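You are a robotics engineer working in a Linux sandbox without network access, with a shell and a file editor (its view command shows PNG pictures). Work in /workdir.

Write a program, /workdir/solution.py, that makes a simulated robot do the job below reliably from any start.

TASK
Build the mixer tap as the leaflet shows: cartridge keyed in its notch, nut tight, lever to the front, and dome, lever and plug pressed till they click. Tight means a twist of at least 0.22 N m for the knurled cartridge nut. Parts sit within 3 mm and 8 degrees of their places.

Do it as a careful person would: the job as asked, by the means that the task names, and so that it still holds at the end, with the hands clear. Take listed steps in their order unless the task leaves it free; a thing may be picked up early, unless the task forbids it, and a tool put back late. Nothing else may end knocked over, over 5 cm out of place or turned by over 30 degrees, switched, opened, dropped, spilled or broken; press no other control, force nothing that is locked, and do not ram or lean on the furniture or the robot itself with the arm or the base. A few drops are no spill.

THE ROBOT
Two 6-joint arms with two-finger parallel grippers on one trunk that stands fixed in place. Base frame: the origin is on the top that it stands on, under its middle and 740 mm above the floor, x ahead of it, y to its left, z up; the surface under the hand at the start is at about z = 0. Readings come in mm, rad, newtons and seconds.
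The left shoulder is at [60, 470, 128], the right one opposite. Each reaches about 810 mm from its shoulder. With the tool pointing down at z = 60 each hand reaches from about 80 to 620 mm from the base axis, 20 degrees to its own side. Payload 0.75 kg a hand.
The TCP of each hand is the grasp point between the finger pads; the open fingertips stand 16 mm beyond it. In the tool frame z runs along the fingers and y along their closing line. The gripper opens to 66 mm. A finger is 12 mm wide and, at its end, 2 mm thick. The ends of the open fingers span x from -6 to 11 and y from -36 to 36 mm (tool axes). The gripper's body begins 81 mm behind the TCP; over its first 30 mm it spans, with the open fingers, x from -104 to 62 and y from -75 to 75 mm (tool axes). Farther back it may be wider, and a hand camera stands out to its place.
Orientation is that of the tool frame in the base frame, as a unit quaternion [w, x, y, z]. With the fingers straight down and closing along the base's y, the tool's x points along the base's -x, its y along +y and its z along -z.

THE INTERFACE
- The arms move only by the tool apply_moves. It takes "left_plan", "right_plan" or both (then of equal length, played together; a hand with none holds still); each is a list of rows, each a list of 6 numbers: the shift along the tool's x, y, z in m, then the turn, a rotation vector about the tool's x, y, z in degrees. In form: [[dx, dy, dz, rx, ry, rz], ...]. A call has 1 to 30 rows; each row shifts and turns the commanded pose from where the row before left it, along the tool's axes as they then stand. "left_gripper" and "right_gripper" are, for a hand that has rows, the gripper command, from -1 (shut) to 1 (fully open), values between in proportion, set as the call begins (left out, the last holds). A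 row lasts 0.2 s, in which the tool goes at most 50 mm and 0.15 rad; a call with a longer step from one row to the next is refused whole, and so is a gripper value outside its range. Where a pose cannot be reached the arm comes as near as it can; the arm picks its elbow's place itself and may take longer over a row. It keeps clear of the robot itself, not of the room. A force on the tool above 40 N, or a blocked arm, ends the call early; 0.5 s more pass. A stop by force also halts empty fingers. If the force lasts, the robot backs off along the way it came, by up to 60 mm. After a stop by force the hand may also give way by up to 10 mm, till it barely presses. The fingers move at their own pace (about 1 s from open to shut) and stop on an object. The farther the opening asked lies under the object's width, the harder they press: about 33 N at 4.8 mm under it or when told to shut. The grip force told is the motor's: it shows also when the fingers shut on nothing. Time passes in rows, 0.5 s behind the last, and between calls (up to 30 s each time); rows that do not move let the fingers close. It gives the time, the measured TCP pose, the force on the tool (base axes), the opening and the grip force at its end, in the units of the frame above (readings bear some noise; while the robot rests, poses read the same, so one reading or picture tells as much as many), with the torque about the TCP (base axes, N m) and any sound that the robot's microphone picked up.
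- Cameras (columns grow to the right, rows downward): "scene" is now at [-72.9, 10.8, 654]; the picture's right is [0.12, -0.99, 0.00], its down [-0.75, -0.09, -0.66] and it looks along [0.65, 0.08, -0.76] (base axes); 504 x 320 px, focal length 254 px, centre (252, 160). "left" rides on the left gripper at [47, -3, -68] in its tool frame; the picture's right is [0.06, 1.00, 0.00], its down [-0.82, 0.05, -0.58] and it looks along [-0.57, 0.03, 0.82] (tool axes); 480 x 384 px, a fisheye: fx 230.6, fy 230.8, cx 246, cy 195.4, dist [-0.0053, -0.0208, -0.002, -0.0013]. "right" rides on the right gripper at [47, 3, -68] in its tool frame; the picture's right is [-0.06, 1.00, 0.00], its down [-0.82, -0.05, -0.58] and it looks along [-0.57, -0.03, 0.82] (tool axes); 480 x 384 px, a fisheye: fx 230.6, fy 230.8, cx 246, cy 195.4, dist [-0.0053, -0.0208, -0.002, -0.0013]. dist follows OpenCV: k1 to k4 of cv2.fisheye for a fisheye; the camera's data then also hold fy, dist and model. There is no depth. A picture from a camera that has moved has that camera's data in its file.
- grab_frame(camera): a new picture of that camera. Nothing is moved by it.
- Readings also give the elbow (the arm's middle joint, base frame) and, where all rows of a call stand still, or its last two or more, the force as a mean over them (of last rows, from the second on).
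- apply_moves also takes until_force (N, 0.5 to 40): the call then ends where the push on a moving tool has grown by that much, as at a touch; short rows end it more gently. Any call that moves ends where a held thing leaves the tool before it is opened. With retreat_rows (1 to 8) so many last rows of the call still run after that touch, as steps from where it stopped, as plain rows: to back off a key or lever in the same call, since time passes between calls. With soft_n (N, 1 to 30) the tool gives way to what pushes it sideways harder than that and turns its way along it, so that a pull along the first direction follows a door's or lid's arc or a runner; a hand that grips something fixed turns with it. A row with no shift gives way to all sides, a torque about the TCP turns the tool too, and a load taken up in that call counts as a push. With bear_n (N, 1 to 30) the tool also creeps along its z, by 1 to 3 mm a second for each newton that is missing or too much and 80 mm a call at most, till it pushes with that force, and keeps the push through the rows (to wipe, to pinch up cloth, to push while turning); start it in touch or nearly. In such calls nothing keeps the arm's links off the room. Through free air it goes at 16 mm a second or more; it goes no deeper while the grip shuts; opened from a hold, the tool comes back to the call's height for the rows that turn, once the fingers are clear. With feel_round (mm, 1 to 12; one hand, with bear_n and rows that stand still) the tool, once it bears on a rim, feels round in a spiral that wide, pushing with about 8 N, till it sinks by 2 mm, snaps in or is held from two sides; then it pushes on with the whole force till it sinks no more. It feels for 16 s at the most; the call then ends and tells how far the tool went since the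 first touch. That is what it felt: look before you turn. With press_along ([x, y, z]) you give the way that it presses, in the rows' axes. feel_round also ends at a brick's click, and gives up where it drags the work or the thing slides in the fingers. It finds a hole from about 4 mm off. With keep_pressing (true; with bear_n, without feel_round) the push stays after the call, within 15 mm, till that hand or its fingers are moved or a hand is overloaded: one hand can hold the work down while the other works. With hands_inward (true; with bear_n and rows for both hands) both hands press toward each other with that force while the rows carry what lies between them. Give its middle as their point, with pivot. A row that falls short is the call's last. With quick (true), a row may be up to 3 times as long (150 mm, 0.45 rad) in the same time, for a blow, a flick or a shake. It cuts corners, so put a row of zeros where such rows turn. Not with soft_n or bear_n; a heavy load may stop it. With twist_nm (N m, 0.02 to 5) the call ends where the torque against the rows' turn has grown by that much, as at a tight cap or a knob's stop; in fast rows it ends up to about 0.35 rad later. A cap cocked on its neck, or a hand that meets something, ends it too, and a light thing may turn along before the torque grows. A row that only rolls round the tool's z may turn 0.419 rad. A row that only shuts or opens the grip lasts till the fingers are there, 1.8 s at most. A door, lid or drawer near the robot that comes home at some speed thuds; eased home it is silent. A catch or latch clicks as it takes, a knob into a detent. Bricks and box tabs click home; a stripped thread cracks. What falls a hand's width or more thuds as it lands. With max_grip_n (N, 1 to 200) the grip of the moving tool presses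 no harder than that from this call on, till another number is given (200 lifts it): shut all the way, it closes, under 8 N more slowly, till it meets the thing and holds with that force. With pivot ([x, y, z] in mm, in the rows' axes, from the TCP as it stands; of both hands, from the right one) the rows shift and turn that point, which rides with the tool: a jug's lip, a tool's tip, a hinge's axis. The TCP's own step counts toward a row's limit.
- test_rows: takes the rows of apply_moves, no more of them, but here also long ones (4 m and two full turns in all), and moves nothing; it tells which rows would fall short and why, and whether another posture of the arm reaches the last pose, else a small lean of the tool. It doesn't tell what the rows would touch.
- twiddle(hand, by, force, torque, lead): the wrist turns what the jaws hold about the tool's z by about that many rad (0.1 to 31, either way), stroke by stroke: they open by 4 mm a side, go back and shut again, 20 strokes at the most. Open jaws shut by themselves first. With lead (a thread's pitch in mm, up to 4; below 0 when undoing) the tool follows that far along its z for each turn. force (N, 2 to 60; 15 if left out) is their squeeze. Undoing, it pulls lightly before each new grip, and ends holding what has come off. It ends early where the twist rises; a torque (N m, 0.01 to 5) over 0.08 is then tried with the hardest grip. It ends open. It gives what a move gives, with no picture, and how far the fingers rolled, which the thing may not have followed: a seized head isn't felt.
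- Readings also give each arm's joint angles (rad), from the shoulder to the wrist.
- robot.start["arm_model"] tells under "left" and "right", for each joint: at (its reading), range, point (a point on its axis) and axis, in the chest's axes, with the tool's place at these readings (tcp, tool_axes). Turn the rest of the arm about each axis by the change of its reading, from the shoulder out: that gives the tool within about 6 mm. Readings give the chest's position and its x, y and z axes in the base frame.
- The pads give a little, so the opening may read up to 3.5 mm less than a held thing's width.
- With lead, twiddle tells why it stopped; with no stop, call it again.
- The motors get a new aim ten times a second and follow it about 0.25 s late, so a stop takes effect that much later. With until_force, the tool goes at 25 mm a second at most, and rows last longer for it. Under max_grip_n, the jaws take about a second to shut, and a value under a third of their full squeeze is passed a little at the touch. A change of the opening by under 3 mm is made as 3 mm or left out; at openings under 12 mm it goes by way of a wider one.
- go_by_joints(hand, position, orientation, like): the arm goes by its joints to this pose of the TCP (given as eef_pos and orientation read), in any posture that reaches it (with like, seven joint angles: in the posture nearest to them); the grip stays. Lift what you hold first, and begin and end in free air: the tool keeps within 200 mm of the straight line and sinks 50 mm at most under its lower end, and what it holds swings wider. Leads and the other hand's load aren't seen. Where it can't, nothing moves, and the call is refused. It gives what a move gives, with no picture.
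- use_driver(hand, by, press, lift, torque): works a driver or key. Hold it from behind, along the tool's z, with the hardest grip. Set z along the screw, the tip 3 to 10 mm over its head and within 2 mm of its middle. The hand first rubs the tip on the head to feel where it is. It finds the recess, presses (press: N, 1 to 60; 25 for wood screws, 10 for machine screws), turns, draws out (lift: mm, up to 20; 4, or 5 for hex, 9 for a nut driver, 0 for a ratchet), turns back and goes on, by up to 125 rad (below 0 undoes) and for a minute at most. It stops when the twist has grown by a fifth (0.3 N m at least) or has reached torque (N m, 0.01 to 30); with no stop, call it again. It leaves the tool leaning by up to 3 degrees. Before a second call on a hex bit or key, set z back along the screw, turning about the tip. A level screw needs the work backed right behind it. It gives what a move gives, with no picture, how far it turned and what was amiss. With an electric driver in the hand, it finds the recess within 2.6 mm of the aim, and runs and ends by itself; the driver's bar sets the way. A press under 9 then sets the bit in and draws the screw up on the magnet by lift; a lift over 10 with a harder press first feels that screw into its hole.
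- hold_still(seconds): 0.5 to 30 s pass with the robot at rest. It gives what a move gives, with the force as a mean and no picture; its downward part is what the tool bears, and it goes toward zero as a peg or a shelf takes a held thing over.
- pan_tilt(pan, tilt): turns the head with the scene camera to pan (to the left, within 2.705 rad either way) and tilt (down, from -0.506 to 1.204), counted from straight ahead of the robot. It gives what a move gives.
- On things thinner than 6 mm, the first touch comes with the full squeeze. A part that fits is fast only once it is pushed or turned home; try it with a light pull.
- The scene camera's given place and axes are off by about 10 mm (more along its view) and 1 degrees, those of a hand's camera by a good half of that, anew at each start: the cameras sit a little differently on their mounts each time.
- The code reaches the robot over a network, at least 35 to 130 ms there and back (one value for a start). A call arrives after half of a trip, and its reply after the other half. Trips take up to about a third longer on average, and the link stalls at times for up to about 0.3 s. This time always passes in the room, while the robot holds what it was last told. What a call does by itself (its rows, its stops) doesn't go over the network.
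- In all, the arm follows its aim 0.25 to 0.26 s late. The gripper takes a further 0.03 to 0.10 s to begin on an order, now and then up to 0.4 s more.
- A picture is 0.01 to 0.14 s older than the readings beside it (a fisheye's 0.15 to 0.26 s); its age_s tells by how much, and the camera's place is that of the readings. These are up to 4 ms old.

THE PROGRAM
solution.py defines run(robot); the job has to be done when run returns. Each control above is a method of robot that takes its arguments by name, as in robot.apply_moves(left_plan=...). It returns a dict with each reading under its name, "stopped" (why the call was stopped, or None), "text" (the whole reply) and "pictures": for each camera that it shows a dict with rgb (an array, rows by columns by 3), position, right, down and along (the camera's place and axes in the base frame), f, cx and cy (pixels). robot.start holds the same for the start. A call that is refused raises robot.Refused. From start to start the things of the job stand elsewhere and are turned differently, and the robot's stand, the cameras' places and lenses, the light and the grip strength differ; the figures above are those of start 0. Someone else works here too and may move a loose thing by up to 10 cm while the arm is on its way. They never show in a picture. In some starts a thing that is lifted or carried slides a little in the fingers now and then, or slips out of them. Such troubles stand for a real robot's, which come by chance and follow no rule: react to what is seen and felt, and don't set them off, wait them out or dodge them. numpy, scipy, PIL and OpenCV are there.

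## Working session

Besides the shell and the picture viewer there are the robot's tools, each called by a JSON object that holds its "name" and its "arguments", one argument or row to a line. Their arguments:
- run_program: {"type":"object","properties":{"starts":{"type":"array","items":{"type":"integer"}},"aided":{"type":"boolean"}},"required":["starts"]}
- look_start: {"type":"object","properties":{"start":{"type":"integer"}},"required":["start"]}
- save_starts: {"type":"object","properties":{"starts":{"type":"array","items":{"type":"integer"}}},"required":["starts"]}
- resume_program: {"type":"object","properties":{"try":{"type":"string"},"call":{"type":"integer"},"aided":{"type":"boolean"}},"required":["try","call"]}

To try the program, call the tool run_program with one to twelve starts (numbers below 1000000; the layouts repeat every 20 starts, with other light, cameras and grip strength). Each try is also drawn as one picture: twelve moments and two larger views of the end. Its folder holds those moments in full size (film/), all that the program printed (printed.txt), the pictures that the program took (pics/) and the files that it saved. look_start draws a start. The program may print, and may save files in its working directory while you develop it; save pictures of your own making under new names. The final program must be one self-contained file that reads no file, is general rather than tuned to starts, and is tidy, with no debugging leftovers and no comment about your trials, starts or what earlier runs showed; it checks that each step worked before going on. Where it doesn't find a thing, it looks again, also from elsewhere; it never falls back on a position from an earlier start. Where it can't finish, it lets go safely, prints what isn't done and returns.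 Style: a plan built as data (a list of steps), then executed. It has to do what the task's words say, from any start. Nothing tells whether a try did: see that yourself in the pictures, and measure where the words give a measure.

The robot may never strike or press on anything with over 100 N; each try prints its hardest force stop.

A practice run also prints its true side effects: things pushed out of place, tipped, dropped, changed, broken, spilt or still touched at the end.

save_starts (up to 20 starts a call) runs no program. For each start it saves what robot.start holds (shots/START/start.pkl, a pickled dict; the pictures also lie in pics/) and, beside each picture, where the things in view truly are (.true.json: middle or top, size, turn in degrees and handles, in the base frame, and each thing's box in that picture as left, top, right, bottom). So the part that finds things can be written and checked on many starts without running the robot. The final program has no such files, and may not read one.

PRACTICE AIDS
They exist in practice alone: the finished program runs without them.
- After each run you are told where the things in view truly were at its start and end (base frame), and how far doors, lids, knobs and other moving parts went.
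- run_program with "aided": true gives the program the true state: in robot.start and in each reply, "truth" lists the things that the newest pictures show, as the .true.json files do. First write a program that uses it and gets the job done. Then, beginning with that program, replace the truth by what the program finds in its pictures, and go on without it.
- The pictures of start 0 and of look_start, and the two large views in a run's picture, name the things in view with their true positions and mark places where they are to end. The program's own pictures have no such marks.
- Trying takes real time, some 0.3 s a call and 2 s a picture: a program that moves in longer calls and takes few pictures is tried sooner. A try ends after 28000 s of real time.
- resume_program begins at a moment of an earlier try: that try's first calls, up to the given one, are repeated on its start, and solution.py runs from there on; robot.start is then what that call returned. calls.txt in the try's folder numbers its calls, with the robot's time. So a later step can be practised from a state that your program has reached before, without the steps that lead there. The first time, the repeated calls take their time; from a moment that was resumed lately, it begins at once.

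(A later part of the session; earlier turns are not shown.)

```bash
cd /workdir; cat src/c_arm.py src/d_parts.py
```

```text
# ------------------------------------------------------------------ the arms

JOINTS = [0, 1, 3, 4, 5, 6]
OPEN = 66.0
LEAST_ELBOW = 0.62
# How far (rad) a joint trails its command: by friction, and for each metre of the hand's
# lever about it by friction under load and by sag.
FRICTION = np.array([2.4, 6.3, 5.8, 2.8, 3.8, 2.8]) / 1000
LOAD_FRICTION = np.array([0.0, 26, 0, 0, 0, 0]) / 1000
SAG = np.array([0.0, 44, 21, 42, 25, 0]) / 1000
MOST_DRIFT = np.array([5.0, 5, 9, 1.5, 1.5, 1.5])
STIFFNESS = np.array([150.0, 190, 370, 55, 140, 20])  # N m per rad
# Outline of a finger as its camera sees it, in the tool frame with the hand shut.
FINGER = np.array([[-20.0, 5.2, -36.1], [-1.3, -0.1, 14.9], [8.55, 0.35, 16.1], [15.5, 18.05, -21.1]])
FINGER_ROOT = np.array([[25.0, 20, -30], [30, 45, -35], [30, 120, -40], [20, 120, -100],
                        [-45, 60, -110], [-38, 9, -85]])
# Scatter of the errors of an arm: joint zeros, its stand, the camera's mount, and the rest.
ARM_ERRORS = np.r_[1.5, 1.5, 1.5, 3, 3, 3, 15, 15, 2, [0.8] * 3, [0.3] * 3, [0.35] * 3, [0.12] * 3]


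def finger_points(points, width):
    return [(points + [0, width / 2, 0]) * [1, side, 1] for side in (1, -1)]


def finger_outline(width):
    """The edges of both fingers in the tool frame."""
    edges = []
    for corners in finger_points(FINGER, width):
        for a, b, count in zip(corners, corners[1:], (24, 5, 20)):
            across = np.cross(b - a, [47, 0, -68] - a) * -np.sign(corners[0, 1])
            edges.append(line(a, b, unit(across), LIGHTER, count))
    return np.vstack(edges)


class Arm:
    """One arm: kinematics, calibration against the board, and friction-aware moves."""

    def __init__(self, robot, side):
        self.robot, self.side = robot, side
        model, chest = robot.start["arm_model"][side], np.array(robot.start["chest position"])
        self.rest = np.array(model["at"])[JOINTS]
        self.limits = np.array(model["range"])[JOINTS] + [0.08, -0.08]
        self.limits[2, 0] = LEAST_ELBOW
        self.pivots = np.array(model["point"])[JOINTS] + chest
        self.axes = unit(np.array(model["axis"])[JOINTS])
        left, _, right = np.linalg.svd(np.array(model["tool_axes"]).T)
        self.tool_at_rest = pose(model["tcp"] + chest, left @ right)
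        self.from_base = np.eye(4)
        self.errors, self.spread = np.zeros(len(ARM_ERRORS)), np.diag(ARM_ERRORS ** 2)
        self.snaps, self.load = 0, None
        self.read(robot.start)
        self.mount = inverse(self.chain(self.joints)[0]) @ View(robot.start["pictures"][side]).camera
        self.command, self.anchored = self.joints.copy(), False
        self.drift, self.drive, self.last_look = np.zeros(6), np.zeros(6), None

    # -- kinematics

    def chain(self, joints):
        """The tool's pose in the base frame by the motors, and its Jacobian (mm, degrees)."""
        T, pivots, axes = np.eye(4), [], []
        for pivot, axis, angle in zip(self.pivots, self.axes, joints - self.rest):
            pivots.append(carry(T, pivot))
            axes.append(T[:3, :3] @ axis)
            turn = rotation(axis * np.degrees(angle))
            T = T @ pose(pivot - turn @ pivot, turn)
        T, axes = T @ self.tool_at_rest, np.array(axes)
        return T, np.vstack([np.cross(axes, T[:3, 3] - pivots).T, np.degrees(axes).T])

    def tool(self, joints=None, errors=None):
        """Where the tool truly is."""
        joints = self.joints if joints is None else joints
        errors = self.errors if errors is None else errors
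        T = self.from_base @ self.chain(joints + np.radians(errors[:6]))[0]
        return nudged(T, errors[15:] + np.r_[errors[6:9], 0, 0, 0])

    def camera(self, errors=None):
        errors = self.errors if errors is None else errors
        return self.tool(errors=errors) @ nudged(self.mount, errors[9:15])

    def solve(self, target, roll=None):
        """Joint readings that bring the tool to target, or None. The elbow is up; the
        wrist's roll is the one nearest to roll."""
        shifted = nudged(target, -self.errors[15:] - np.r_[self.errors[6:9], 0, 0, 0])
        goal = inverse(self.from_base) @ shifted
        shoulder, elbow, wrist = self.pivots[[1, 2, 4]]
        centre = carry(goal, carry(inverse(self.tool_at_rest), wrist))
        upper, fore, distance = np.linalg.norm([elbow - shoulder, wrist - elbow, centre - shoulder], axis=1)
        if not abs(upper - fore) + 50 < distance < upper + fore - 2:
            return None

        def angle(axis, a, b):
            a, b = a - axis * (a @ axis), b - axis * (b @ axis)
            return np.arctan2(np.cross(a, b) @ axis, a @ b)

        def turn(joint, by):
            return rotation(self.axes[joint] * np.degrees(by))

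        bend = np.arccos((distance ** 2 - upper ** 2 - fore ** 2) / (2 * upper * fore))
        step = np.zeros(6)
        step[0] = angle(self.axes[0], wrist - shoulder, centre - shoulder)
        step[2] = bend - angle(self.axes[2], elbow - shoulder, wrist - elbow)
        folded = elbow - shoulder + turn(2, step[2]) @ (wrist - elbow)
        step[1] = angle(self.axes[1], folded, turn(0, -step[0]) @ (centre - shoulder))
        rest = (turn(0, step[0]) @ turn(1, step[1]) @ turn(2, step[2])).T @ goal[:3, :3] \
            @ self.tool_at_rest[:3, :3].T
        pointing = rest @ self.axes[5]
        step[3] = angle(self.axes[3], self.axes[5], pointing)
        step[4] = angle(self.axes[4], self.axes[5], turn(3, -step[3]) @ pointing)
        step[5] = angle(self.axes[5], self.axes[4], turn(4, -step[4]) @ turn(3, -step[3]) @ rest @ self.axes[4])
        joints = self.rest + step
        T, slope = self.chain(joints)
        joints += np.linalg.solve(slope, difference(goal, T)) - np.radians(self.errors[:6])
        joints[5] = np.radians(wrap(np.degrees(joints[5] - (roll or 0)))) + (roll or 0)
        inside = (joints > self.limits[:, 0]) & (joints < self.limits[:, 1])
        return joints if inside.all() and abs(joints[3]) < 1.5 and joints[4] > 0.3 else None

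    # -- readings

    def read(self, reply):
        """Take in a reply. The tool's place is read more finely than the joints are."""
        joints = np.array(reply[self.side + "_joint angles"])[JOINTS]
        T, slope = self.chain(joints)
        slope, miss = slope[:3], reply[self.side + "_eef_pos"] - T[:3, 3]
        self.joints = joints + np.linalg.solve(slope.T @ slope + 200 ** 2 * np.eye(6), slope.T @ miss)
        self.width = reply[self.side + "_width"]
        force = reply.get(self.side + "_mean force", reply[self.side + "_ft_force"])
        self.force = self.from_base[:3, :3] @ force
        self.snaps += any(line.startswith("heard") and "snap" in line for line in reply["text"].splitlines())
        self.reply = reply

    # -- moving

    def play(self, commands, rests=0, **options):
        """Send the motors through a list of joint commands. Tells whether all were played."""
        rows, ends = [], []
        for goal in commands:
            start = ends[-1] if ends else self.command
            step = difference(self.chain(goal)[0], self.chain(start)[0])
            count = int(max(np.linalg.norm(step[:3]) / 32, np.linalg.norm(step[3:]) / 7,
                            np.abs(goal - start).max() / 0.125)) + 1
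            for joints in np.linspace(start, goal, count + 1)[1:]:
                before = self.chain(ends[-1] if ends else self.command)[0]
                row = inverse(before) @ self.chain(joints)[0]
                rows.append([*(row[:3, 3] / 1000), *rotation_vector(row[:3, :3])])
                ends.append(joints)
        rows += [[0.0] * 6] * rests
        ends += [ends[-1] if ends else self.command] * rests
        for first in range(0, len(rows), 30):
            batch = [[float(v) for v in row] for row in rows[first:first + 30]]
            self.read(self.robot.apply_moves(**{self.side + "_plan": batch}, **options))
            if self.reply["stopped"] or "measured one" in self.reply["text"]:
                self.command, self.anchored = self.joints.copy(), False
                return False
            self.command = ends[first + len(batch) - 1]
        return True

    def command_for(self, joints, motion):
        """The command under which the arm, moving that way, comes to rest at joints."""
        slope = self.chain(joints)[1]
        lever = slope[2] / 1000
        self.drive = np.clip(motion / 0.0012 + 0.7 * self.drive * (LOAD_FRICTION > 0), -1, 1)
        friction = self.drive * (FRICTION + LOAD_FRICTION * np.abs(lever))
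        return joints + friction + SAG * lever + np.linalg.solve(slope, self.drift)

    def spare_shoulder(self, joints):
        """The shoulder is imprecise when it reverses: let the others make up for a small step."""
        step = joints[1] - self.joints[1]
        if abs(step) > 0.006 or step * self.drive[1] > 0:
            return joints
        slope = self.chain(joints)[1] * np.array([[1, 1, 1, 0.5, 0.5, 0.5]]).T
        others = np.linalg.lstsq(np.delete(slope, 1, 1), slope[:, 1] * step, rcond=None)[0]
        return joints + np.insert(others, 1, -step)

    def follow(self, path, free=True, **options):
        """Move through a list of joint readings. In free air, what is missed at the end
        corrects the next commands."""
        if len(path) == 1:
            path = [self.spare_shoulder(path[0])]
        goal, commands = self.chain(path[-1])[0], []
        self.drift *= 0.4 + 0.6 * np.exp(-np.linalg.norm(goal[:3, 3] - self.chain(self.joints)[0][:3, 3]) / 60)
        for before, joints in zip([self.joints, *path], path):
            motion = joints - before
            if np.abs(motion).max() > (0.15 if commands else 0.03):
                commands.append(self.command_for(before + 0.2 * motion, motion))
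            commands.append(self.command_for(joints, motion))
        if not self.play(commands, rests=1, **options):
            return False
        if free:
            miss = difference(goal, self.chain(self.joints)[0])
            self.drift = np.clip(self.drift + 0.7 * miss, -MOST_DRIFT, MOST_DRIFT)
        return True

    def line_to(self, target):
        """Joint readings along the straight way to target."""
        start, path = self.tool(), [self.joints]
        step = difference(target, start)
        count = int(max(np.linalg.norm(step[:3]) / 20, np.linalg.norm(step[3:]) / 6)) + 1
        for k in range(count):
            joints = self.solve(nudged(start, step * (k + 1) / count), path[-1][5])
            if joints is not None:
                path.append(joints)
        if joints is None:
            raise Trouble("a pose is out of reach")
        return path[1:]

    def go(self, target, within=None, **options):
        """Move straight to target; with within, correct till the tool is that near (mm)."""
        for _ in range(5):
            if not self.follow(self.line_to(target), **options):
                return False
            miss = difference(target, self.tool())
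            if within is None or np.linalg.norm(miss * [1, 1, 0.7, 0.7, 0.7, 0.3]) < within:
                break
        return True

    def push(self, target, force, point):
        """Head for target while pushing straight down through point with force (N)."""
        joints = self.line_to(target)[-1]
        T, slope = self.chain(joints)
        lever = self.from_base[:3, :3].T @ (point - target[:3, 3])
        sinking = -(slope[2] + np.cross(np.radians(slope[3:]).T, lever)[:, 2]) / 1000
        goal = self.command_for(joints, joints - self.joints) + force * sinking / STIFFNESS
        return self.play(np.linspace(self.command, goal, 3)[1:], rests=2)

    def anchor(self):
        """Rows are steps from the commanded pose, which a stop leaves unknown: set it anew."""
        self.drift, self.drive, self.anchored = np.zeros(6), np.zeros(6), True
        self.command = self.command_for(self.joints, np.zeros(6))
        T = self.chain(self.command)[0]
        turn = np.radians(rotation_vector(T[:3, :3]))
        half = np.linalg.norm(turn) / 2
        self.read(self.robot.go_by_joints(
            hand=self.side, position=T[:3, 3].tolist(), like=list(self.reply[self.side + "_joint angles"]),
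            orientation=np.r_[np.cos(half), np.sin(half) * unit(turn)].tolist()))

    def set_grip(self, width, **options):
        self.play([], rests=1, **{self.side + "_gripper": float(2 * width / OPEN - 1)}, **options)

    # -- seeing

    def snap(self):
        """A picture from the hand's camera with the fingers masked out."""
        view = View(self.robot.grab_frame(camera=self.side)["pictures"][self.side])
        view.camera = self.camera()
        to_camera = inverse(nudged(self.mount, self.errors[9:15]))
        for corners in finger_points(np.vstack([FINGER, FINGER_ROOT]), self.width):
            border = np.linspace(corners, np.roll(corners, -1, 0), 12, axis=1).reshape(-1, 3)
            border = [view.pixels(carry(to_camera, border)).round().astype(np.int32)]
            cv2.fillPoly(view.clear, border, 0)
            cv2.polylines(view.clear, border, True, 0, 5)
        return view

    def find_mount(self, pictures):
        """Find the camera's true place on the hand from (picture, opening) pairs."""
        spread, total = np.diag([5.0, 5, 5, 0.5, 0.5, 0.5]) ** 2, np.zeros(6)
        for number, (picture, width) in enumerate(pictures):
            view, fingers = View(picture), finger_outline(width)

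            def outline_at(step):
                return placed(inverse(nudged(self.mount, total + step)), fingers)

            start = np.zeros(6)
            if number == 0:
                shifts = grid(*[span(16, 1.6)] * 3)
                points = outline_at(start)[:, :3] - (shifts @ self.mount[:3, :3])[:, None]
                places, normals = view.pixels(points), view.project(outline_at(start))[1]
                dark = cv2.GaussianBlur((view.rgb.mean(2) < 75).astype(np.float32), (0, 0), 2)
                contrast = pick(dark, places - 3 * normals) - pick(dark, places + 3 * normals)
                start[:3] = shifts[contrast.mean(1).argmax()]
            fit = fit_edges([(view, view.clear, outline_at)], spread, (6, 4, 3, 2, 2), start, noise=0.4)
            if fit.share < 0.5:
                raise Trouble(f"the {self.side} camera does not see its fingers")
            total, spread = total + fit.values, fit.spread
        self.mount = nudged(self.mount, total)

    def register(self, view, outline, solids):
        """Fit the camera's pose to an outline of known things and learn the arm's errors."""
        here = self.tool()
        if self.last_look is not None:
            keep = np.exp(-np.linalg.norm(difference(here, self.last_look) * [1, 1, 1, 3, 3, 2]) / 150)
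            fade = np.r_[np.ones(15), np.full(6, keep)]
            self.errors = self.errors * fade
            self.spread = self.spread * np.outer(fade, fade) + np.diag((1 - fade ** 2 * 0.97 ** (fade < 1)) * ARM_ERRORS ** 2)
        expected = view.camera = self.camera()
        _, slope = slopes(lambda step: difference(self.camera(self.errors + step), expected), len(self.errors))
        spread = slope @ self.spread @ slope.T

        def outline_at(step):
            return placed(inverse(nudged(expected, step)), outline)

        start = np.zeros(6)
        if self.last_look is None:
            turns = np.pad(grid(*[span(10, 1.7)] * 3), ((0, 0), (3, 0)))
            support = view.rate(np.array([outline_at(turn)[::2] for turn in turns]), 4, view.clear)
            fits = [fit_edges([(view, view.clear, outline_at)], spread, (16, 12, 8, 6, 4, 3, 2), turns[k])
                    for k in np.argsort(-support)[:12]]
            start = max(fits, key=lambda fit: fit.hits).values
            view.camera = nudged(expected, start)
        doubt = np.sqrt(np.trace(spread[:3, :3]) + 12 * np.trace(spread[3:, 3:]))
        reaches = (8, 6, 4, 3, 2, 2) if doubt > 3 else (4, 3, 2, 2)
        fit = fit_edges([(view, view.without(solids), outline_at)], spread, reaches, start, noise=1.5)
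        if fit.share < 0.35 or fit.hits < (60 if self.last_look is None else 12):
            view.camera = expected
            return False
        gain = self.spread @ slope.T @ np.linalg.inv(spread)
        self.errors = self.errors + gain @ fit.values
        self.spread = self.spread - gain @ (spread - fit.spread) @ gain.T
        self.last_look, view.camera = here, self.camera()
        view.fit_info = fit  #dev
        return True


# ------------------------------------------------------------------ the board and the parts

BOARD_TOP, PLATE_TOP, BODY_TOP, BODY_RADIUS = 12.0, 24.0, 124.0, 21.0


def board_outline(eye):
    """Edges of the board, the body's base plate and its white stripe, as seen from eye."""
    edges = []
    for x, way in ((-74.1, -1), (184.0, 1)):
        z = 0 if way * (eye[0] - x) > 0 else BOARD_TOP
        edges.append(line([x, -286, z], [x, 286, z], [way, 0, 0], COOLER, 70))
    for way in (1, -1):
        z = 0 if way * eye[1] > 290 else BOARD_TOP
        edges.append(line([-72, way * 289.2, z], [182, way * 289.2, z], [0, way, 0], COOLER, 30))
        z = BOARD_TOP if way * eye[1] > 65 else PLATE_TOP
        edges.append(line([-22, way * 64.2, z], [22, way * 64.2, z], [0, way, 0], WARMER, 12))
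        edges.append(line([-53.5, way * 50.2, PLATE_TOP], [-49, way * 50.2, PLATE_TOP], [0, way, 0], DARKER, 3))
    z = BOARD_TOP if eye[0] > 55 else PLATE_TOP
    edges.append(line([54.7, -33, z], [54.7, 33, z], [1, 0, 0], WARMER, 16))
    edges.append(line([-48.45, -48, PLATE_TOP], [-48.45, 48, PLATE_TOP], [1, 0, 0], DARKER, 24))
    if eye[0] < -55:
        edges.append(line([-54.2, -48, PLATE_TOP], [-54.2, 48, PLATE_TOP], [-1, 0, 0], DARKER, 24))
    return np.vstack(edges)


def find_board(view):
    """The board frame's pose in the base frame, from the scene camera, or None."""
    to_camera = inverse(view.camera)
    outline = board_outline(np.array([-300.0, 0, 600]))
    best = []
    for yaw in span(30, 3):
        turned = placed(to_camera @ upright(0, 0, 0, yaw), outline[::3])
        shifts = grid(np.arange(130.0, 480, 10), span(250, 10), [0])
        support = view.rate(turned + np.pad(shifts @ to_camera[:3, :3].T, ((0, 0), (0, 9)))[:, None], 2, view.clear)
        best.append((support.max(), upright(*shifts[support.argmax()], yaw)))
    fits = []
    for _, guess in sorted(best, key=lambda entry: -entry[0])[:3]:
        fit = fit_edges([(view, view.clear, lambda step: placed(to_camera @ nudged(guess, step), outline))],
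                        np.diag([20.0, 20, 15, 1, 1, 5]) ** 2, (6, 4, 3, 2))
        fits.append((fit.share, nudged(guess, fit.values)))
    share, board = max(fits, key=lambda entry: entry[0])
    if share < 0.45:
        return None
    eye = view.camera[:3, 3]
    return upright(*(eye + (board[:3, 3] - eye) * eye[2] / (eye[2] - board[2, 3])), yaw_of(board))
```

```bash
cd /workdir; cat src/e_kinds.py
```

```text
# A part's frame has its origin under the middle of its hub, z up, and x towards its key,
# tube or handle. A bar runs between two (x, z) points; width and height are halves.
Bar = namedtuple("Bar", "start end width height square")


class Shape:
    """A part's form: a profile of (radius, height) corners, listed anticlockwise and turned
    about z, and bars in the plane y = 0. change tells how colour changes at its contour;
    the profile's sides whose numbers are in tinted have the colour tint."""

    def __init__(self, profile, change, tint, tinted, bars=()):
        self.profile, self.change, self.tint, self.bars = np.array(profile, float), change, tint, bars
        self.radius, self.height = self.profile.max(0)
        self.filled = np.zeros((440, 200), np.uint8)
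        cv2.fillPoly(self.filled, [np.round(4 * self.profile + [0, 20]).astype(np.int32)], 1)
        self.filled = cv2.erode(self.filled, np.ones((3, 3)))
        following = np.roll(self.profile, -1, 0)
        normals = unit((following - self.profile) @ [[0, -1], [1, 0]])
        self.rims, self.faces, self.walls = [], [], []
        for side, (corner, end) in enumerate(zip(self.profile, following)):
            before, after = normals[side - 1], normals[side]
            around = heading(np.arange(0.0, 360, 10 if corner[0] > 15 else 15))
            if corner[0] > 0 and before @ after < 0.97:
                self.rims += [[r * out + z * UP for r, z in (corner, before, after)] for out in around]
            if side in tinted:
                self.faces += [[r * out + z * UP for r, z in ((corner + end) / 2, after)] for out in around[::2]]
            if after[0] > 0.99 and end[1] - corner[1] > 4:
                self.walls.append(((corner[0] + end[0]) / 2, corner[1] + 1, end[1] - 1))
        self.rims, self.faces = np.array(self.rims), np.array(self.faces)
        self.hulls = [drum(self.radius, 0, self.height)]
        for bar in bars:
            a, b, axes = self.bar_frame(bar)
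            section = heading(np.arange(0.0, 360, 45))[:, :2] @ axes * 1.1
            ends = np.linspace(a, b, int(abs(b[0] - a[0]) / 16) + 2)
            self.hulls += [np.vstack([first + section, second + section]) for first, second in zip(ends, ends[1:])]

    @staticmethod
    def bar_frame(bar):
        a, b = (np.array([x, 0.0, z]) for x, z in (bar.start, bar.end))
        return a, b, np.array([[0, bar.width, 0], bar.height * unit(np.cross(b - a, [0, 1, 0]))])

    def in_sight(self, points, eye, bars=True):
        """Which points the part does not hide from eye."""
        rays = points[:, None] + unit(eye - points)[:, None] * np.r_[1.5:30:1.5, 30:170:4][:, None]
        rows = np.clip(4 * rays[..., 2] + 20.5, 0, 439).astype(int)
        inside = self.filled[rows, np.minimum(4 * np.hypot(rays[..., 0], rays[..., 1]) + 0.5, 199).astype(int)] > 0
        for bar in self.bars if bars else ():
            a, b, axes = self.bar_frame(bar)
            local = (rays - a) @ np.linalg.inv(np.vstack([b - a, axes]))
            inside |= (np.abs(local[..., 0] - 0.5) < 0.5) & ((local[..., 1:] ** 2).sum(-1) < 0.85)
        return ~inside.any(1)

    def outline(self, eye, bars=True):
        points, before, after = self.rims.transpose(1, 0, 2)
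        facing = np.array([(normal * unit(eye - points)).sum(1) > 0.05 for normal in (before, after)])
        outer = (facing[0] != facing[1]) & (((before + after) * points)[:, :2].sum(1) > 0)
        edges = [np.hstack([points, unit(np.cross(UP, points)), unit(before + after),
                            np.outer(outer, self.change)])[facing.any(0)]]
        edges += [sides(radius, low, high, self.change, int(high - low) // 5 + 1, eye) for radius, low, high in self.walls]
        for bar in self.bars if bars else ():
            a, b, axes = self.bar_frame(bar)
            across = unit(np.cross(b - a, eye - a))
            reach = (np.sign if bar.square else unit)(axes @ across) @ axes
            edges += [line(a + way * reach, b + way * reach, way * across, CHANGED, int(np.linalg.norm(b - a) / 6) + 3)
                      for way in (1, -1)]
        edges = np.vstack(edges)
        return edges[self.in_sight(edges[:, :3], eye, bars)]

    def surface(self, eye):
        """Points on the tinted faces that eye sees well."""
        points, normals = self.faces.transpose(1, 0, 2)
        return points[((normals * unit(eye - points)).sum(1) > 0.3) & self.in_sight(points, eye)]


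# Bounds of brightness, redness and greenness, as logarithms against the board's wood.
BLACK = [(-4, -0.25), (-0.7, 0.05), (-0.15, 0.15)]
WHITE = [(-0.15, 2), (-0.6, -0.08), (-0.1, 0.1)]
CHROME = [(-0.9, 2), (-0.6, -0.1), (-0.1, 0.1)]
BLUE = [(-3, 1), (-4, -0.45), (-0.5, 0.7)]
BRASS = [(-2, 1), (-0.1, 4), (0.06, 1.5)]
RED = [(-2, 1), (0.1, 4), (-1.5, -0.12)]
SHAPES = {
    "body": Shape([(0, 0), (21, 0), (20.8, 99.8), (17.9, 99.6), (17.9, 68), (0, 68)], CHANGED, BRASS, (1,)),
    "black ring": Shape([(22.25, 0), (28.5, 0), (28.5, 12), (22.25, 12)], LIGHTER, BLACK, (0, 1, 2)),
    "white ring": Shape([(21.9, 0), (28.4, 0), (28.4, 6), (21.9, 6)], BESIDE_WHITE, WHITE, (0, 2)),
    "spout": Shape([(21.9, 0), (28.6, 0), (28.6, 50), (21.9, 50)], CHANGED, CHROME, (0, 2),
                   [Bar((30, 24.1), (146, 68.5), 10.2, 10.2, False), Bar((158.4, 53), (158.4, 85), 11.7, 11.7, False)]),
    "cartridge": Shape([(0, 0.3), (17, 0.3), (17, 40), (12, 40), (12, 55), (4.9, 55), (4.9, 69), (0, 69)],
                       CHANGED, BLUE, (1, 2), [Bar((18.7, 17), (18.7, 38.5), 3.3, 2.1, True)]),
    "nut": Shape([(21.5, 0), (24.45, 0), (24.7, 18.9), (12.5, 19.2), (12.5, 16), (21.5, 16)], COOLER, BRASS, (1, 2, 4)),
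    "dome": Shape([(26, 0), (28.8, 0), (29.05, 36), (26, 42), (13.3, 46.1), (13.3, 40), (26, 38)], CHANGED, CHROME, (3,)),
    "lever": Shape([(6, 0), (20.3, 0), (20.7, 24.8), (7.3, 26), (7.3, 17), (0, 17), (0, 14), (6, 14)],
                   CHANGED, CHROME, (0, 2), [Bar((22, 18.7), (94, 35.3), 7.6, 3, True)]),
    "plug": Shape([(0, 0), (5.8, 0), (6.2, 6.7), (8.85, 6.7), (8.85, 12.5), (7, 14.6), (0, 14.6)],
                  -REDDER, RED, (0, 1, 3, 5)),
}


class Part:
    """A part of the tap and what is known of its pose."""

    def __init__(self, name, where, fitted=False):
        self.name, self.shape, self.pose, self.fitted = name, SHAPES[name], where, fitted
        self.in_hand, self.snapped = None, False

    def hulls(self, where=None):
        return [carry(self.pose if where is None else where, hull) for hull in self.shape.hulls]

    def solids(self):
        """Upright cylinders (x, y, radius, bottom, top) that hold the part."""
        middles = [(hull.min(0) + hull.max(0))[:2] / 2 for hull in self.hulls()]
        return np.array([[*middle, np.linalg.norm(hull[:, :2] - middle, axis=1).max(), hull[:, 2].min(), hull[:, 2].max()]
                         for middle, hull in zip(middles, self.hulls())])


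# ------------------------------------------------------------------ finding parts

# A sight is a view, the mask of its pixels to use, and the parts that may stand in the way.
Sight = namedtuple("Sight", "view clear hiders")
Find = namedtuple("Find", "merit pose share hits")


def eye_for(view, T):
    return carry(inverse(T), view.camera[:3, 3])


def unhidden(sight, T, samples):
    """The samples, given in the frame T, that no other part hides."""
    for part in sight.hiders:
        points = carry(inverse(part.pose) @ T, samples[:, :3])
        samples = samples[part.shape.in_sight(points, eye_for(sight.view, part.pose))]
    return samples


def refit(sights, shape, guess, spread, reaches=(4, 3, 2, 2)):
    """Fit a part's outline to pictures. Gives its pose and the fit."""
    def prepared(sight):
        outline = unhidden(sight, guess, shape.outline(eye_for(sight.view, guess)))
        to_camera = inverse(sight.view.camera)
        return sight.view, sight.clear, lambda step: placed(to_camera @ nudged(guess, step), outline)

    fit = fit_edges([prepared(sight) for sight in sights], spread, reaches)
    return nudged(guess, fit.values), fit


def tint_share(sights, shape, poses):
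    """For each of some neighbouring poses: the share of the part's faces that has its colour."""
    middle, right, seen = poses[len(poses) // 2], np.zeros(len(poses)), 1.0
    for sight in sights:
        faces = unhidden(sight, middle, shape.surface(eye_for(sight.view, middle)))
        tinted, in_sight = sight.view.tinted(carry(poses, faces), shape.tint, sight.clear)
        right, seen = right + tinted.sum(1), seen + in_sight.sum(1) + 0.1 * len(faces)
    return right / seen


def support(sights, shape, poses, blur=2, bars=True):
    """For each of some neighbouring poses: how well the pictures' edges bear it out."""
    middle, total = poses[len(poses) // 2], 0
    for sight in sights:
        outline = unhidden(sight, middle, shape.outline(eye_for(sight.view, middle), bars))
        total += sight.view.rate(placed(inverse(sight.view.camera) @ poses, outline[::len(outline) // 70 + 1]),
                                 blur, sight.clear)
    return total / len(sights)


def shifted(T, shifts):
    return T + np.pad(shifts[:, :, None], ((0, 0), (0, 1), (3, 0)))


def best_sights(sights, place, count):
    """The nearest sights that show the space around a place."""
    around = place + drum(25, 0, 25)[::3]
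    worth = [pick(clear, view.seen(around)).mean() ** 2 / np.linalg.norm(view.camera[:3, 3] - place)
             for view, clear, _ in sights]
    return [sights[k] for k in np.argsort(worth)[::-1][:count] if worth[k] > 0.0008]


def judge(sights, shape, guess, spread, reaches=(4, 3, 2)):
    """Fit a part from a guess, and rate the outcome by edges and colour."""
    where, fit = refit(sights, shape, guess, spread, reaches)
    where, fit = refit(sights, shape, where, spread, (3, 2))
    merit = fit.hits / (fit.hits / max(fit.share, 0.01) + 3) * min(1, 0.5 + tint_share(sights, shape, where[None])[0])
    return Find(merit, where, fit.share, fit.hits)


def track(sights, shape, guess, others, spread):
    """Find a part at its expected pose, or at one of some other poses close by."""
    best = judge(sights, shape, guess, spread, (7, 5, 3, 2))
    merits = support(sights, shape, others, 3)
    for _ in range(3):
        other = others[merits.argmax()]
        merits[np.abs(carry(others - other, shape.hulls[0][::6])).max((1, 2)) < 3] = -1
        find = judge(sights, shape, other, spread, (6, 4, 3, 2))
        best = find if find.merit > 1.08 * best.merit else best
    return best


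def find_front(sights, shape, guess):
    """The guess, turned to where the pictures show the part's tube, handle or white key."""
    turns = np.array([upright(0, 0, 0, yaw) for yaw in range(0, 360, 3)])
    if shape.tint is not BLUE:
        merits = [support(sights, shape, guess @ group) for group in np.split(turns, 24)]
        return guess @ turns[np.concatenate(merits).argmax()]
    guess, _ = refit(sights, shape, guess, np.diag([3.0, 3, 3, 2, 2, 0.1]) ** 2)
    keys, contrast = carry(turns, grid([18.5, 20], [-2, 0, 2], [24, 31, 38])), 0
    for view, clear, _ in sights:
        places = view.seen(carry(guess, keys))
        in_sight = shape.in_sight(keys.reshape(-1, 3), eye_for(view, guess), bars=False).reshape(len(turns), -1)
        white = (pick(view.rgb, places) / view.white * [1.25, 1.15, 1]).min(-1)
        beside = np.maximum(np.roll(white, 7, 0), np.roll(white, -7, 0))
        contrast += (np.clip(white - beside, -0.1, 0.4) * in_sight * pick(clear, places)).sum(1)
    return guess @ turns[np.argmax(sum(np.roll(contrast, by) for by in (-1, 0, 1)))]


def search(sights, shape, tiles, count=5):
    """Upright parts of this shape in 64 mm tiles, the likeliest first."""
    guesses = []
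    for tile in tiles:
        near = best_sights(sights, tile, 3)
        poses = shifted(pose(tile), grid(span(32, 4), span(32, 4), [0]))
        tints = tint_share(near, shape, poses)
        if tints.max() > 0.25:
            poses, tints = poses[tints > 0.25], tints[tints > 0.25]
            merits = support(near, shape, poses, bars=False) * (0.5 + tints)
            guesses.append((merits.max(), poses[merits.argmax()]))
    finds = []
    for _, guess in sorted(guesses, key=lambda entry: -entry[0]):
        near = best_sights(sights, guess[:3, 3], 5) if len(finds) < count else []
        if near and all(np.linalg.norm(find.pose[:3, 3] - guess[:3, 3]) > 7 for find in finds):
            if shape.bars:
                guess = find_front(near, shape, guess)
            finds.append(judge(near, shape, guess, np.diag([3.0, 3, 3, 2, 2, 4]) ** 2))
    return sorted(finds, key=lambda find: -find.merit)
```

```bash
cd /workdir; cat src/f_job.py
```

```text
# ------------------------------------------------------------------ room to move

WOOD = grid(np.arange(-60.0, 180, 20), span(280, 20), [BOARD_TOP])
WOOD = WOOD[(WOOD[:, 0] > 60) | (np.abs(WOOD[:, 1]) > 75)]
# What is fixed to the board or lies beside it, as upright cylinders (x, y, radius, bottom, top).
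FIXTURES = np.array([[0, 0, 55, 0, PLATE_TOP], *([x, y, 26, 0, PLATE_TOP] for x in (-38, 38) for y in (-48, 48)),
                     [145, 104, 21, 0, 57], [145, -65, 6, 0, 34], [100, 470, 120, 0, 160]])
# Ways in which a thing may shift between the pads, in the tool frame.
PADS = np.array([3.4, 0, 9])
SLIPS = np.array([pose(PADS + [x, 0, z], (0, pitch, 0)) @ pose(-PADS)
                  for x, z, pitch in grid(span(8, 2), span(12, 2), span(24, 6))])
SURVEY = [((-10, 190, 220), 0, 0), ((110, 190, 200), 0, 5), ((80, 230, 200), -70, 0), ((70, 90, 200), -50, 10),
          ((-20, 70, 210), -30, 5)]
WIDE_SURVEY = [((-80, 260, 210), -10, -10), ((30, 330, 230), 20, 0), ((150, 280, 210), -40, 0), ((110, 30, 230), 0, -5),
               ((-70, 60, 230), -60, -10)]


def hand_points(width):
    """Points on the outside of a hand, in its tool frame."""
    rings = [(16, -5, 10, 3), (4, -11, 14, 11), (-8, -15, 17, 16), (-20, -18, 19, 20), (-34, -25, 25, 25),
             (-48, -31, 31, 30), (-60, -25, 22, 28)]
    fingers = np.vstack([grid(np.linspace(back, front, 4), [0, thick], [z]) for z, back, front, thick in rings])
    return np.vstack(finger_points(fingers, width) + [
        grid([-24, -2, 20], span(78, 13), [-70, -98]), grid([38, 50, 63], [-11, 0, 11], [-66, -90]),
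        grid([-120, -102, -84, -65, -42], [-26, 0, 26], [-88, -135]), grid([-42, 0, 42], [-42, 0, 42], [-150, -200])])


def clearance(points, solids):
    """How far points stay from upright cylinders (x, y, radius, bottom, top) and the leaflet."""
    x, y, z = points.T[..., None]
    gaps = np.maximum(np.hypot(x - solids[:, 0], y - solids[:, 1]) - solids[:, 2],
                      np.maximum(solids[:, 3] - z, z - solids[:, 4]))
    return min(gaps.min(), (212 + 0.42 * z - x).min())


def ground_at(place):
    return BOARD_TOP if -100 < place[0] < 210 and abs(place[1]) < 315 else 0.0


def grip_pose(step, yaw, lean, lowest=-np.inf):
    """The tool's pose in the frame of the part that it holds. The fingers toe in, so they
    bear near their tips."""
    _, low, high = step.grip
    slant = np.radians(lean)
    tips = max(low, lowest) + 7 * abs(np.sin(slant))
    bearing = min(max(tips, 0) + 7, (max(tips, 0) + high) / 2)
    return hand_pose((0, 0, bearing), yaw, lean) @ pose((-PADS[0], 0, (bearing - tips) / np.cos(slant) - 16))


class Workbench:
    """Both arms and what they know of the things on the board."""

    def __init__(self, robot):
        self.robot = robot
        self.arms = [Arm(robot, side) for side in ("left", "right")]
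        self.parts = [Part("body", upright(0, 0, PLATE_TOP), fitted=True)]
        self.guide = self.parts[0]

    def note(self, *words):  #dev
        self.robot.log(*words)  #dev

    def axis(self):
        """Where the tap's axis stands, by the part on which the next one is centred."""
        return carry(self.guide.pose, [0, 0, self.guide.shape.height])[:2]

    def solids(self, but=None):
        return np.vstack([FIXTURES] + [part.solids() for part in self.parts if part is not but])

    # -- getting about

    def home(self, arm, out=330):
        return hand_pose((-40, out if arm.side == "left" else -out, 260), 0, 0)

    def travel(self, arm, target):
        """Send the other arm home, then go over everything to target."""
        for other in self.arms:
            if other is not arm and np.linalg.norm(other.tool()[:3, 3] - self.home(other)[:3, 3]) > 30:
                self.route(other, self.home(other))
                other.anchor()
        self.route(arm, target)

    def route(self, arm, target):
        start, points, solids = arm.tool(), hand_points(arm.width), self.solids(arm.load)
        if arm.load is not None:
            points = np.vstack([points] + [hull[::2] for hull in arm.load.hulls(arm.load.in_hand)])

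        def lifted(T, height):
            while height > T[2, 3] and arm.solve(raised(T, height - T[2, 3])) is None:
                height -= 10
            return raised(T, max(height - T[2, 3], 0))

        def gap(a, b):
            return min(clearance(carry(arm.tool(joints), points), solids) for joints in np.linspace(a, b, 14))

        if arm.solve(target) is None:
            raise Trouble("a pose is out of reach")
        ways, lowest = [], max(start[2, 3], target[2, 3], 70)
        for detour, height in product(([], [arm.solve(self.home(arm, 200))]), np.arange(lowest, max(lowest + 1, 300), 20)):
            first, last = lifted(start, height), lifted(target, height)
            rise = arm.line_to(first) if first[2, 3] > start[2, 3] + 3 else []
            corners = [(rise or [arm.joints])[-1], *detour, arm.solve(last)]
            ways.append((min(map(gap, corners, corners[1:])), rise + corners[1:], last))
            if ways[-1][0] > 14:
                break
        room, path, last = max(ways, key=lambda way: way[0])
        self.note("route", arm.side, target[:3, 3], "room", round(room), "top", round(last[2, 3]))  #dev
        if not arm.follow(path) or last[2, 3] > target[2, 3] + 1 and not arm.go(target):
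            raise Trouble(f"the {arm.side} arm was stopped on its way")

    def strain(self, arm, tool):
        """How far a pose stretches the arm beyond comfort."""
        wrist = carry(inverse(arm.from_base) @ tool, [0, 0, -200])
        return max(np.linalg.norm(wrist - arm.pivots[1]) - 545, 0)

    def outward(self, arm, place):
        """The bearing of a place from the arm's shoulder."""
        x, y = place[:2] - carry(arm.from_base, arm.pivots[1])[:2]
        return np.degrees(np.arctan2(y, x))

    # -- looking

    def look(self, arm, tag=""):
        """A picture whose camera pose is checked against the board."""
        view = arm.snap()
        before = view.camera  #dev
        if arm.load is not None:
            arm.load.pose = arm.tool() @ arm.load.in_hand
        view.registered = arm.register(view, board_outline(view.camera[:3, 3]),
                                       [hull for part in self.parts for hull in part.hulls()])
        view.balance(WOOD, view.without([hull for part in self.parts for hull in part.hulls()]))
        if arm.load is not None:
            arm.load.pose = arm.tool() @ arm.load.in_hand
        k = self.robot.keep(tag, view=view, side=arm.side, tool=arm.tool(), width=arm.width, parts=[(p.name, p.pose) for p in self.parts])  #dev
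        self.note("look", k, tag, view.registered and (round(view.fit_info.hits), round(float(view.fit_info.share), 2)), difference(view.camera, before))  #dev
        return view

    def sight(self, view, part):
        near = [other for other in self.parts if other is not part and np.linalg.norm(other.pose[:3, 3] - part.pose[:3, 3]) < 250]
        return [Sight(view, view.clear, near)]

    def calibrate(self):
        """Find the board, and where each hand and its camera truly are. Gives the views."""
        board = find_board(View(self.robot.start["pictures"]["scene"]))
        for pan, tilt in ((0.0, 0.9), (0.25, 0.8), (-0.25, 0.8)):
            if board is None:
                self.robot.pan_tilt(pan=pan, tilt=tilt)
                board = find_board(View(self.robot.grab_frame(camera="scene")["pictures"]["scene"]))
        if board is None:
            raise Trouble("the board with the tap body is not in sight")
        views = []
        for arm in self.arms:
            arm.from_base = inverse(board)
            arm.find_mount([(self.robot.start["pictures"][arm.side], OPEN)])
            views.append(self.look(arm, "start"))
            arm.anchor()
        for arm in self.arms:
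            arm.follow([arm.solve(self.home(arm))])
        return views

    def tour(self, stops):
        """Views of the board from these stops of the left hand and their mirror images."""
        views = []
        for (arm, way), (place, yaw, lean) in product(zip(self.arms, (1, -1)), stops):
            if arm.width < OPEN - 3:
                arm.set_grip(OPEN)
            for extra in (0, 25, 50):
                target = hand_pose(np.multiply(place, [1, way, 1]) + extra * UP, yaw * way, lean)
                if arm.solve(target) is not None and clearance(carry(target, hand_points(OPEN)), self.solids()) > 20:
                    self.travel(arm, target)
                    views.append(self.look(arm, "survey"))
                    break
        return views

    def find_loose(self, views, names, tiles):
        """Find the named parts anew in these views."""
        self.parts = [part for part in self.parts if part.fitted]
        tap = [hull for part in self.parts for hull in part.hulls()]
        sights = [Sight(view, view.without(tap), []) for view in views if view.registered]
        finds = [(find, name) for name in set(names) for find in search(sights, SHAPES[name], tiles)]
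        for find, name in sorted(finds, key=lambda entry: -entry[0].merit):
            room = min(np.linalg.norm((part.pose - find.pose)[:2, 3]) - part.shape.radius for part in self.parts)
            known = sum(part.name == name and not part.fitted for part in self.parts)
            if find.merit > 0.42 and known < names.count(name) and room > SHAPES[name].radius - 6:
                self.parts.append(Part(name, find.pose))
                self.note("found", name, find.pose[:3, 3], "yaw", round(yaw_of(find.pose)), "tilt", round(tilt_of(find.pose), 1), round(find.merit, 2))  #dev

    def spot(self, arm, part, reach):
        """Look at a loose part and correct its pose."""
        tilt = 3 if part.name in ("spout", "lever") or tilt_of(part.pose) > 4 else 0.5
        find = track(self.sight(self.look(arm, "spot " + part.name), part), part.shape, part.pose,
                     shifted(part.pose, grid(span(reach, 2), span(reach, 2), [0])), np.diag([3, 3, 1, tilt, tilt, 4]) ** 2)
        self.note("   spot", find.pose[:3, 3], difference(find.pose, part.pose), round(find.hits), round(find.share, 2), round(find.merit, 2), self.robot.true(part.name, find.pose))  #dev
        if find.merit < 0.33:
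            raise Trouble(f"the {part.name} is no longer where it was")
        part.pose = find.pose

    def check_hold(self, arm):
        """Look how the part sits in the hand. Gives the view."""
        part, view = arm.load, self.look(arm, "hold " + arm.load.name)
        axes = np.kron(np.eye(2), arm.tool()[:3, :3])
        find = track(self.sight(view, part), part.shape, part.pose, arm.tool() @ SLIPS @ part.in_hand,
                     axes @ np.diag([2.0, 1, 2, 1.5, 4, 2]) ** 2 @ axes.T)
        self.note("   hold", arm.width, axes.T @ difference(find.pose, part.pose), round(find.hits), round(find.share, 2), round(find.merit, 2), "tilt", round(tilt_of(find.pose), 1), self.robot.true(part.name, find.pose))  #dev
        if arm.width < part.shape.radius or find.merit < 0.3:
            raise Trouble(f"the {part.name} is not in the hand as it should be")
        part.pose, part.in_hand = find.pose, inverse(arm.tool()) @ find.pose
        return view

    def find_axis(self, view):
        where, fit = refit(self.sight(view, self.guide), self.guide.shape, self.guide.pose,
                           np.diag([0.8, 0.8, 0.8, 0.05, 0.05, 0.5]) ** 2, (5, 3, 2, 2))
        self.note("   axis", self.guide.name, where[:3, 3], round(fit.hits), round(fit.share, 2))  #dev
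        if fit.hits > 12 and fit.share > 0.35:
            self.guide.pose = where

    def inspect(self, views, step, part, yaw):
        """Look how far down the tap a part has gone."""
        finds = []
        for z in np.arange(step.seat, step.entry + 12, 12):
            part.pose = upright(*self.axis(), z, yaw)
            sights = [sight for view in views for sight in self.sight(view, part)]
            finds.append(track(sights, part.shape, part.pose, shifted(part.pose, grid([0], [0], span(6, 1.5))),
                               np.diag([0.6, 0.6, 1.5, 1.5, 1.5, 4]) ** 2))
        find = max(finds, key=lambda entry: entry.merit)
        self.note("   inspect", part.name, find.pose[:3, 3], "tilt", round(tilt_of(find.pose), 1), "yaw", round(yaw_of(find.pose), 1), round(find.hits), round(find.share, 2), np.array([f.merit for f in finds]), self.robot.true(part.name, find.pose))  #dev
        part.pose = find.pose
        return find.merit > 0.36 and find.pose[2, 3] > step.seat - 4
```

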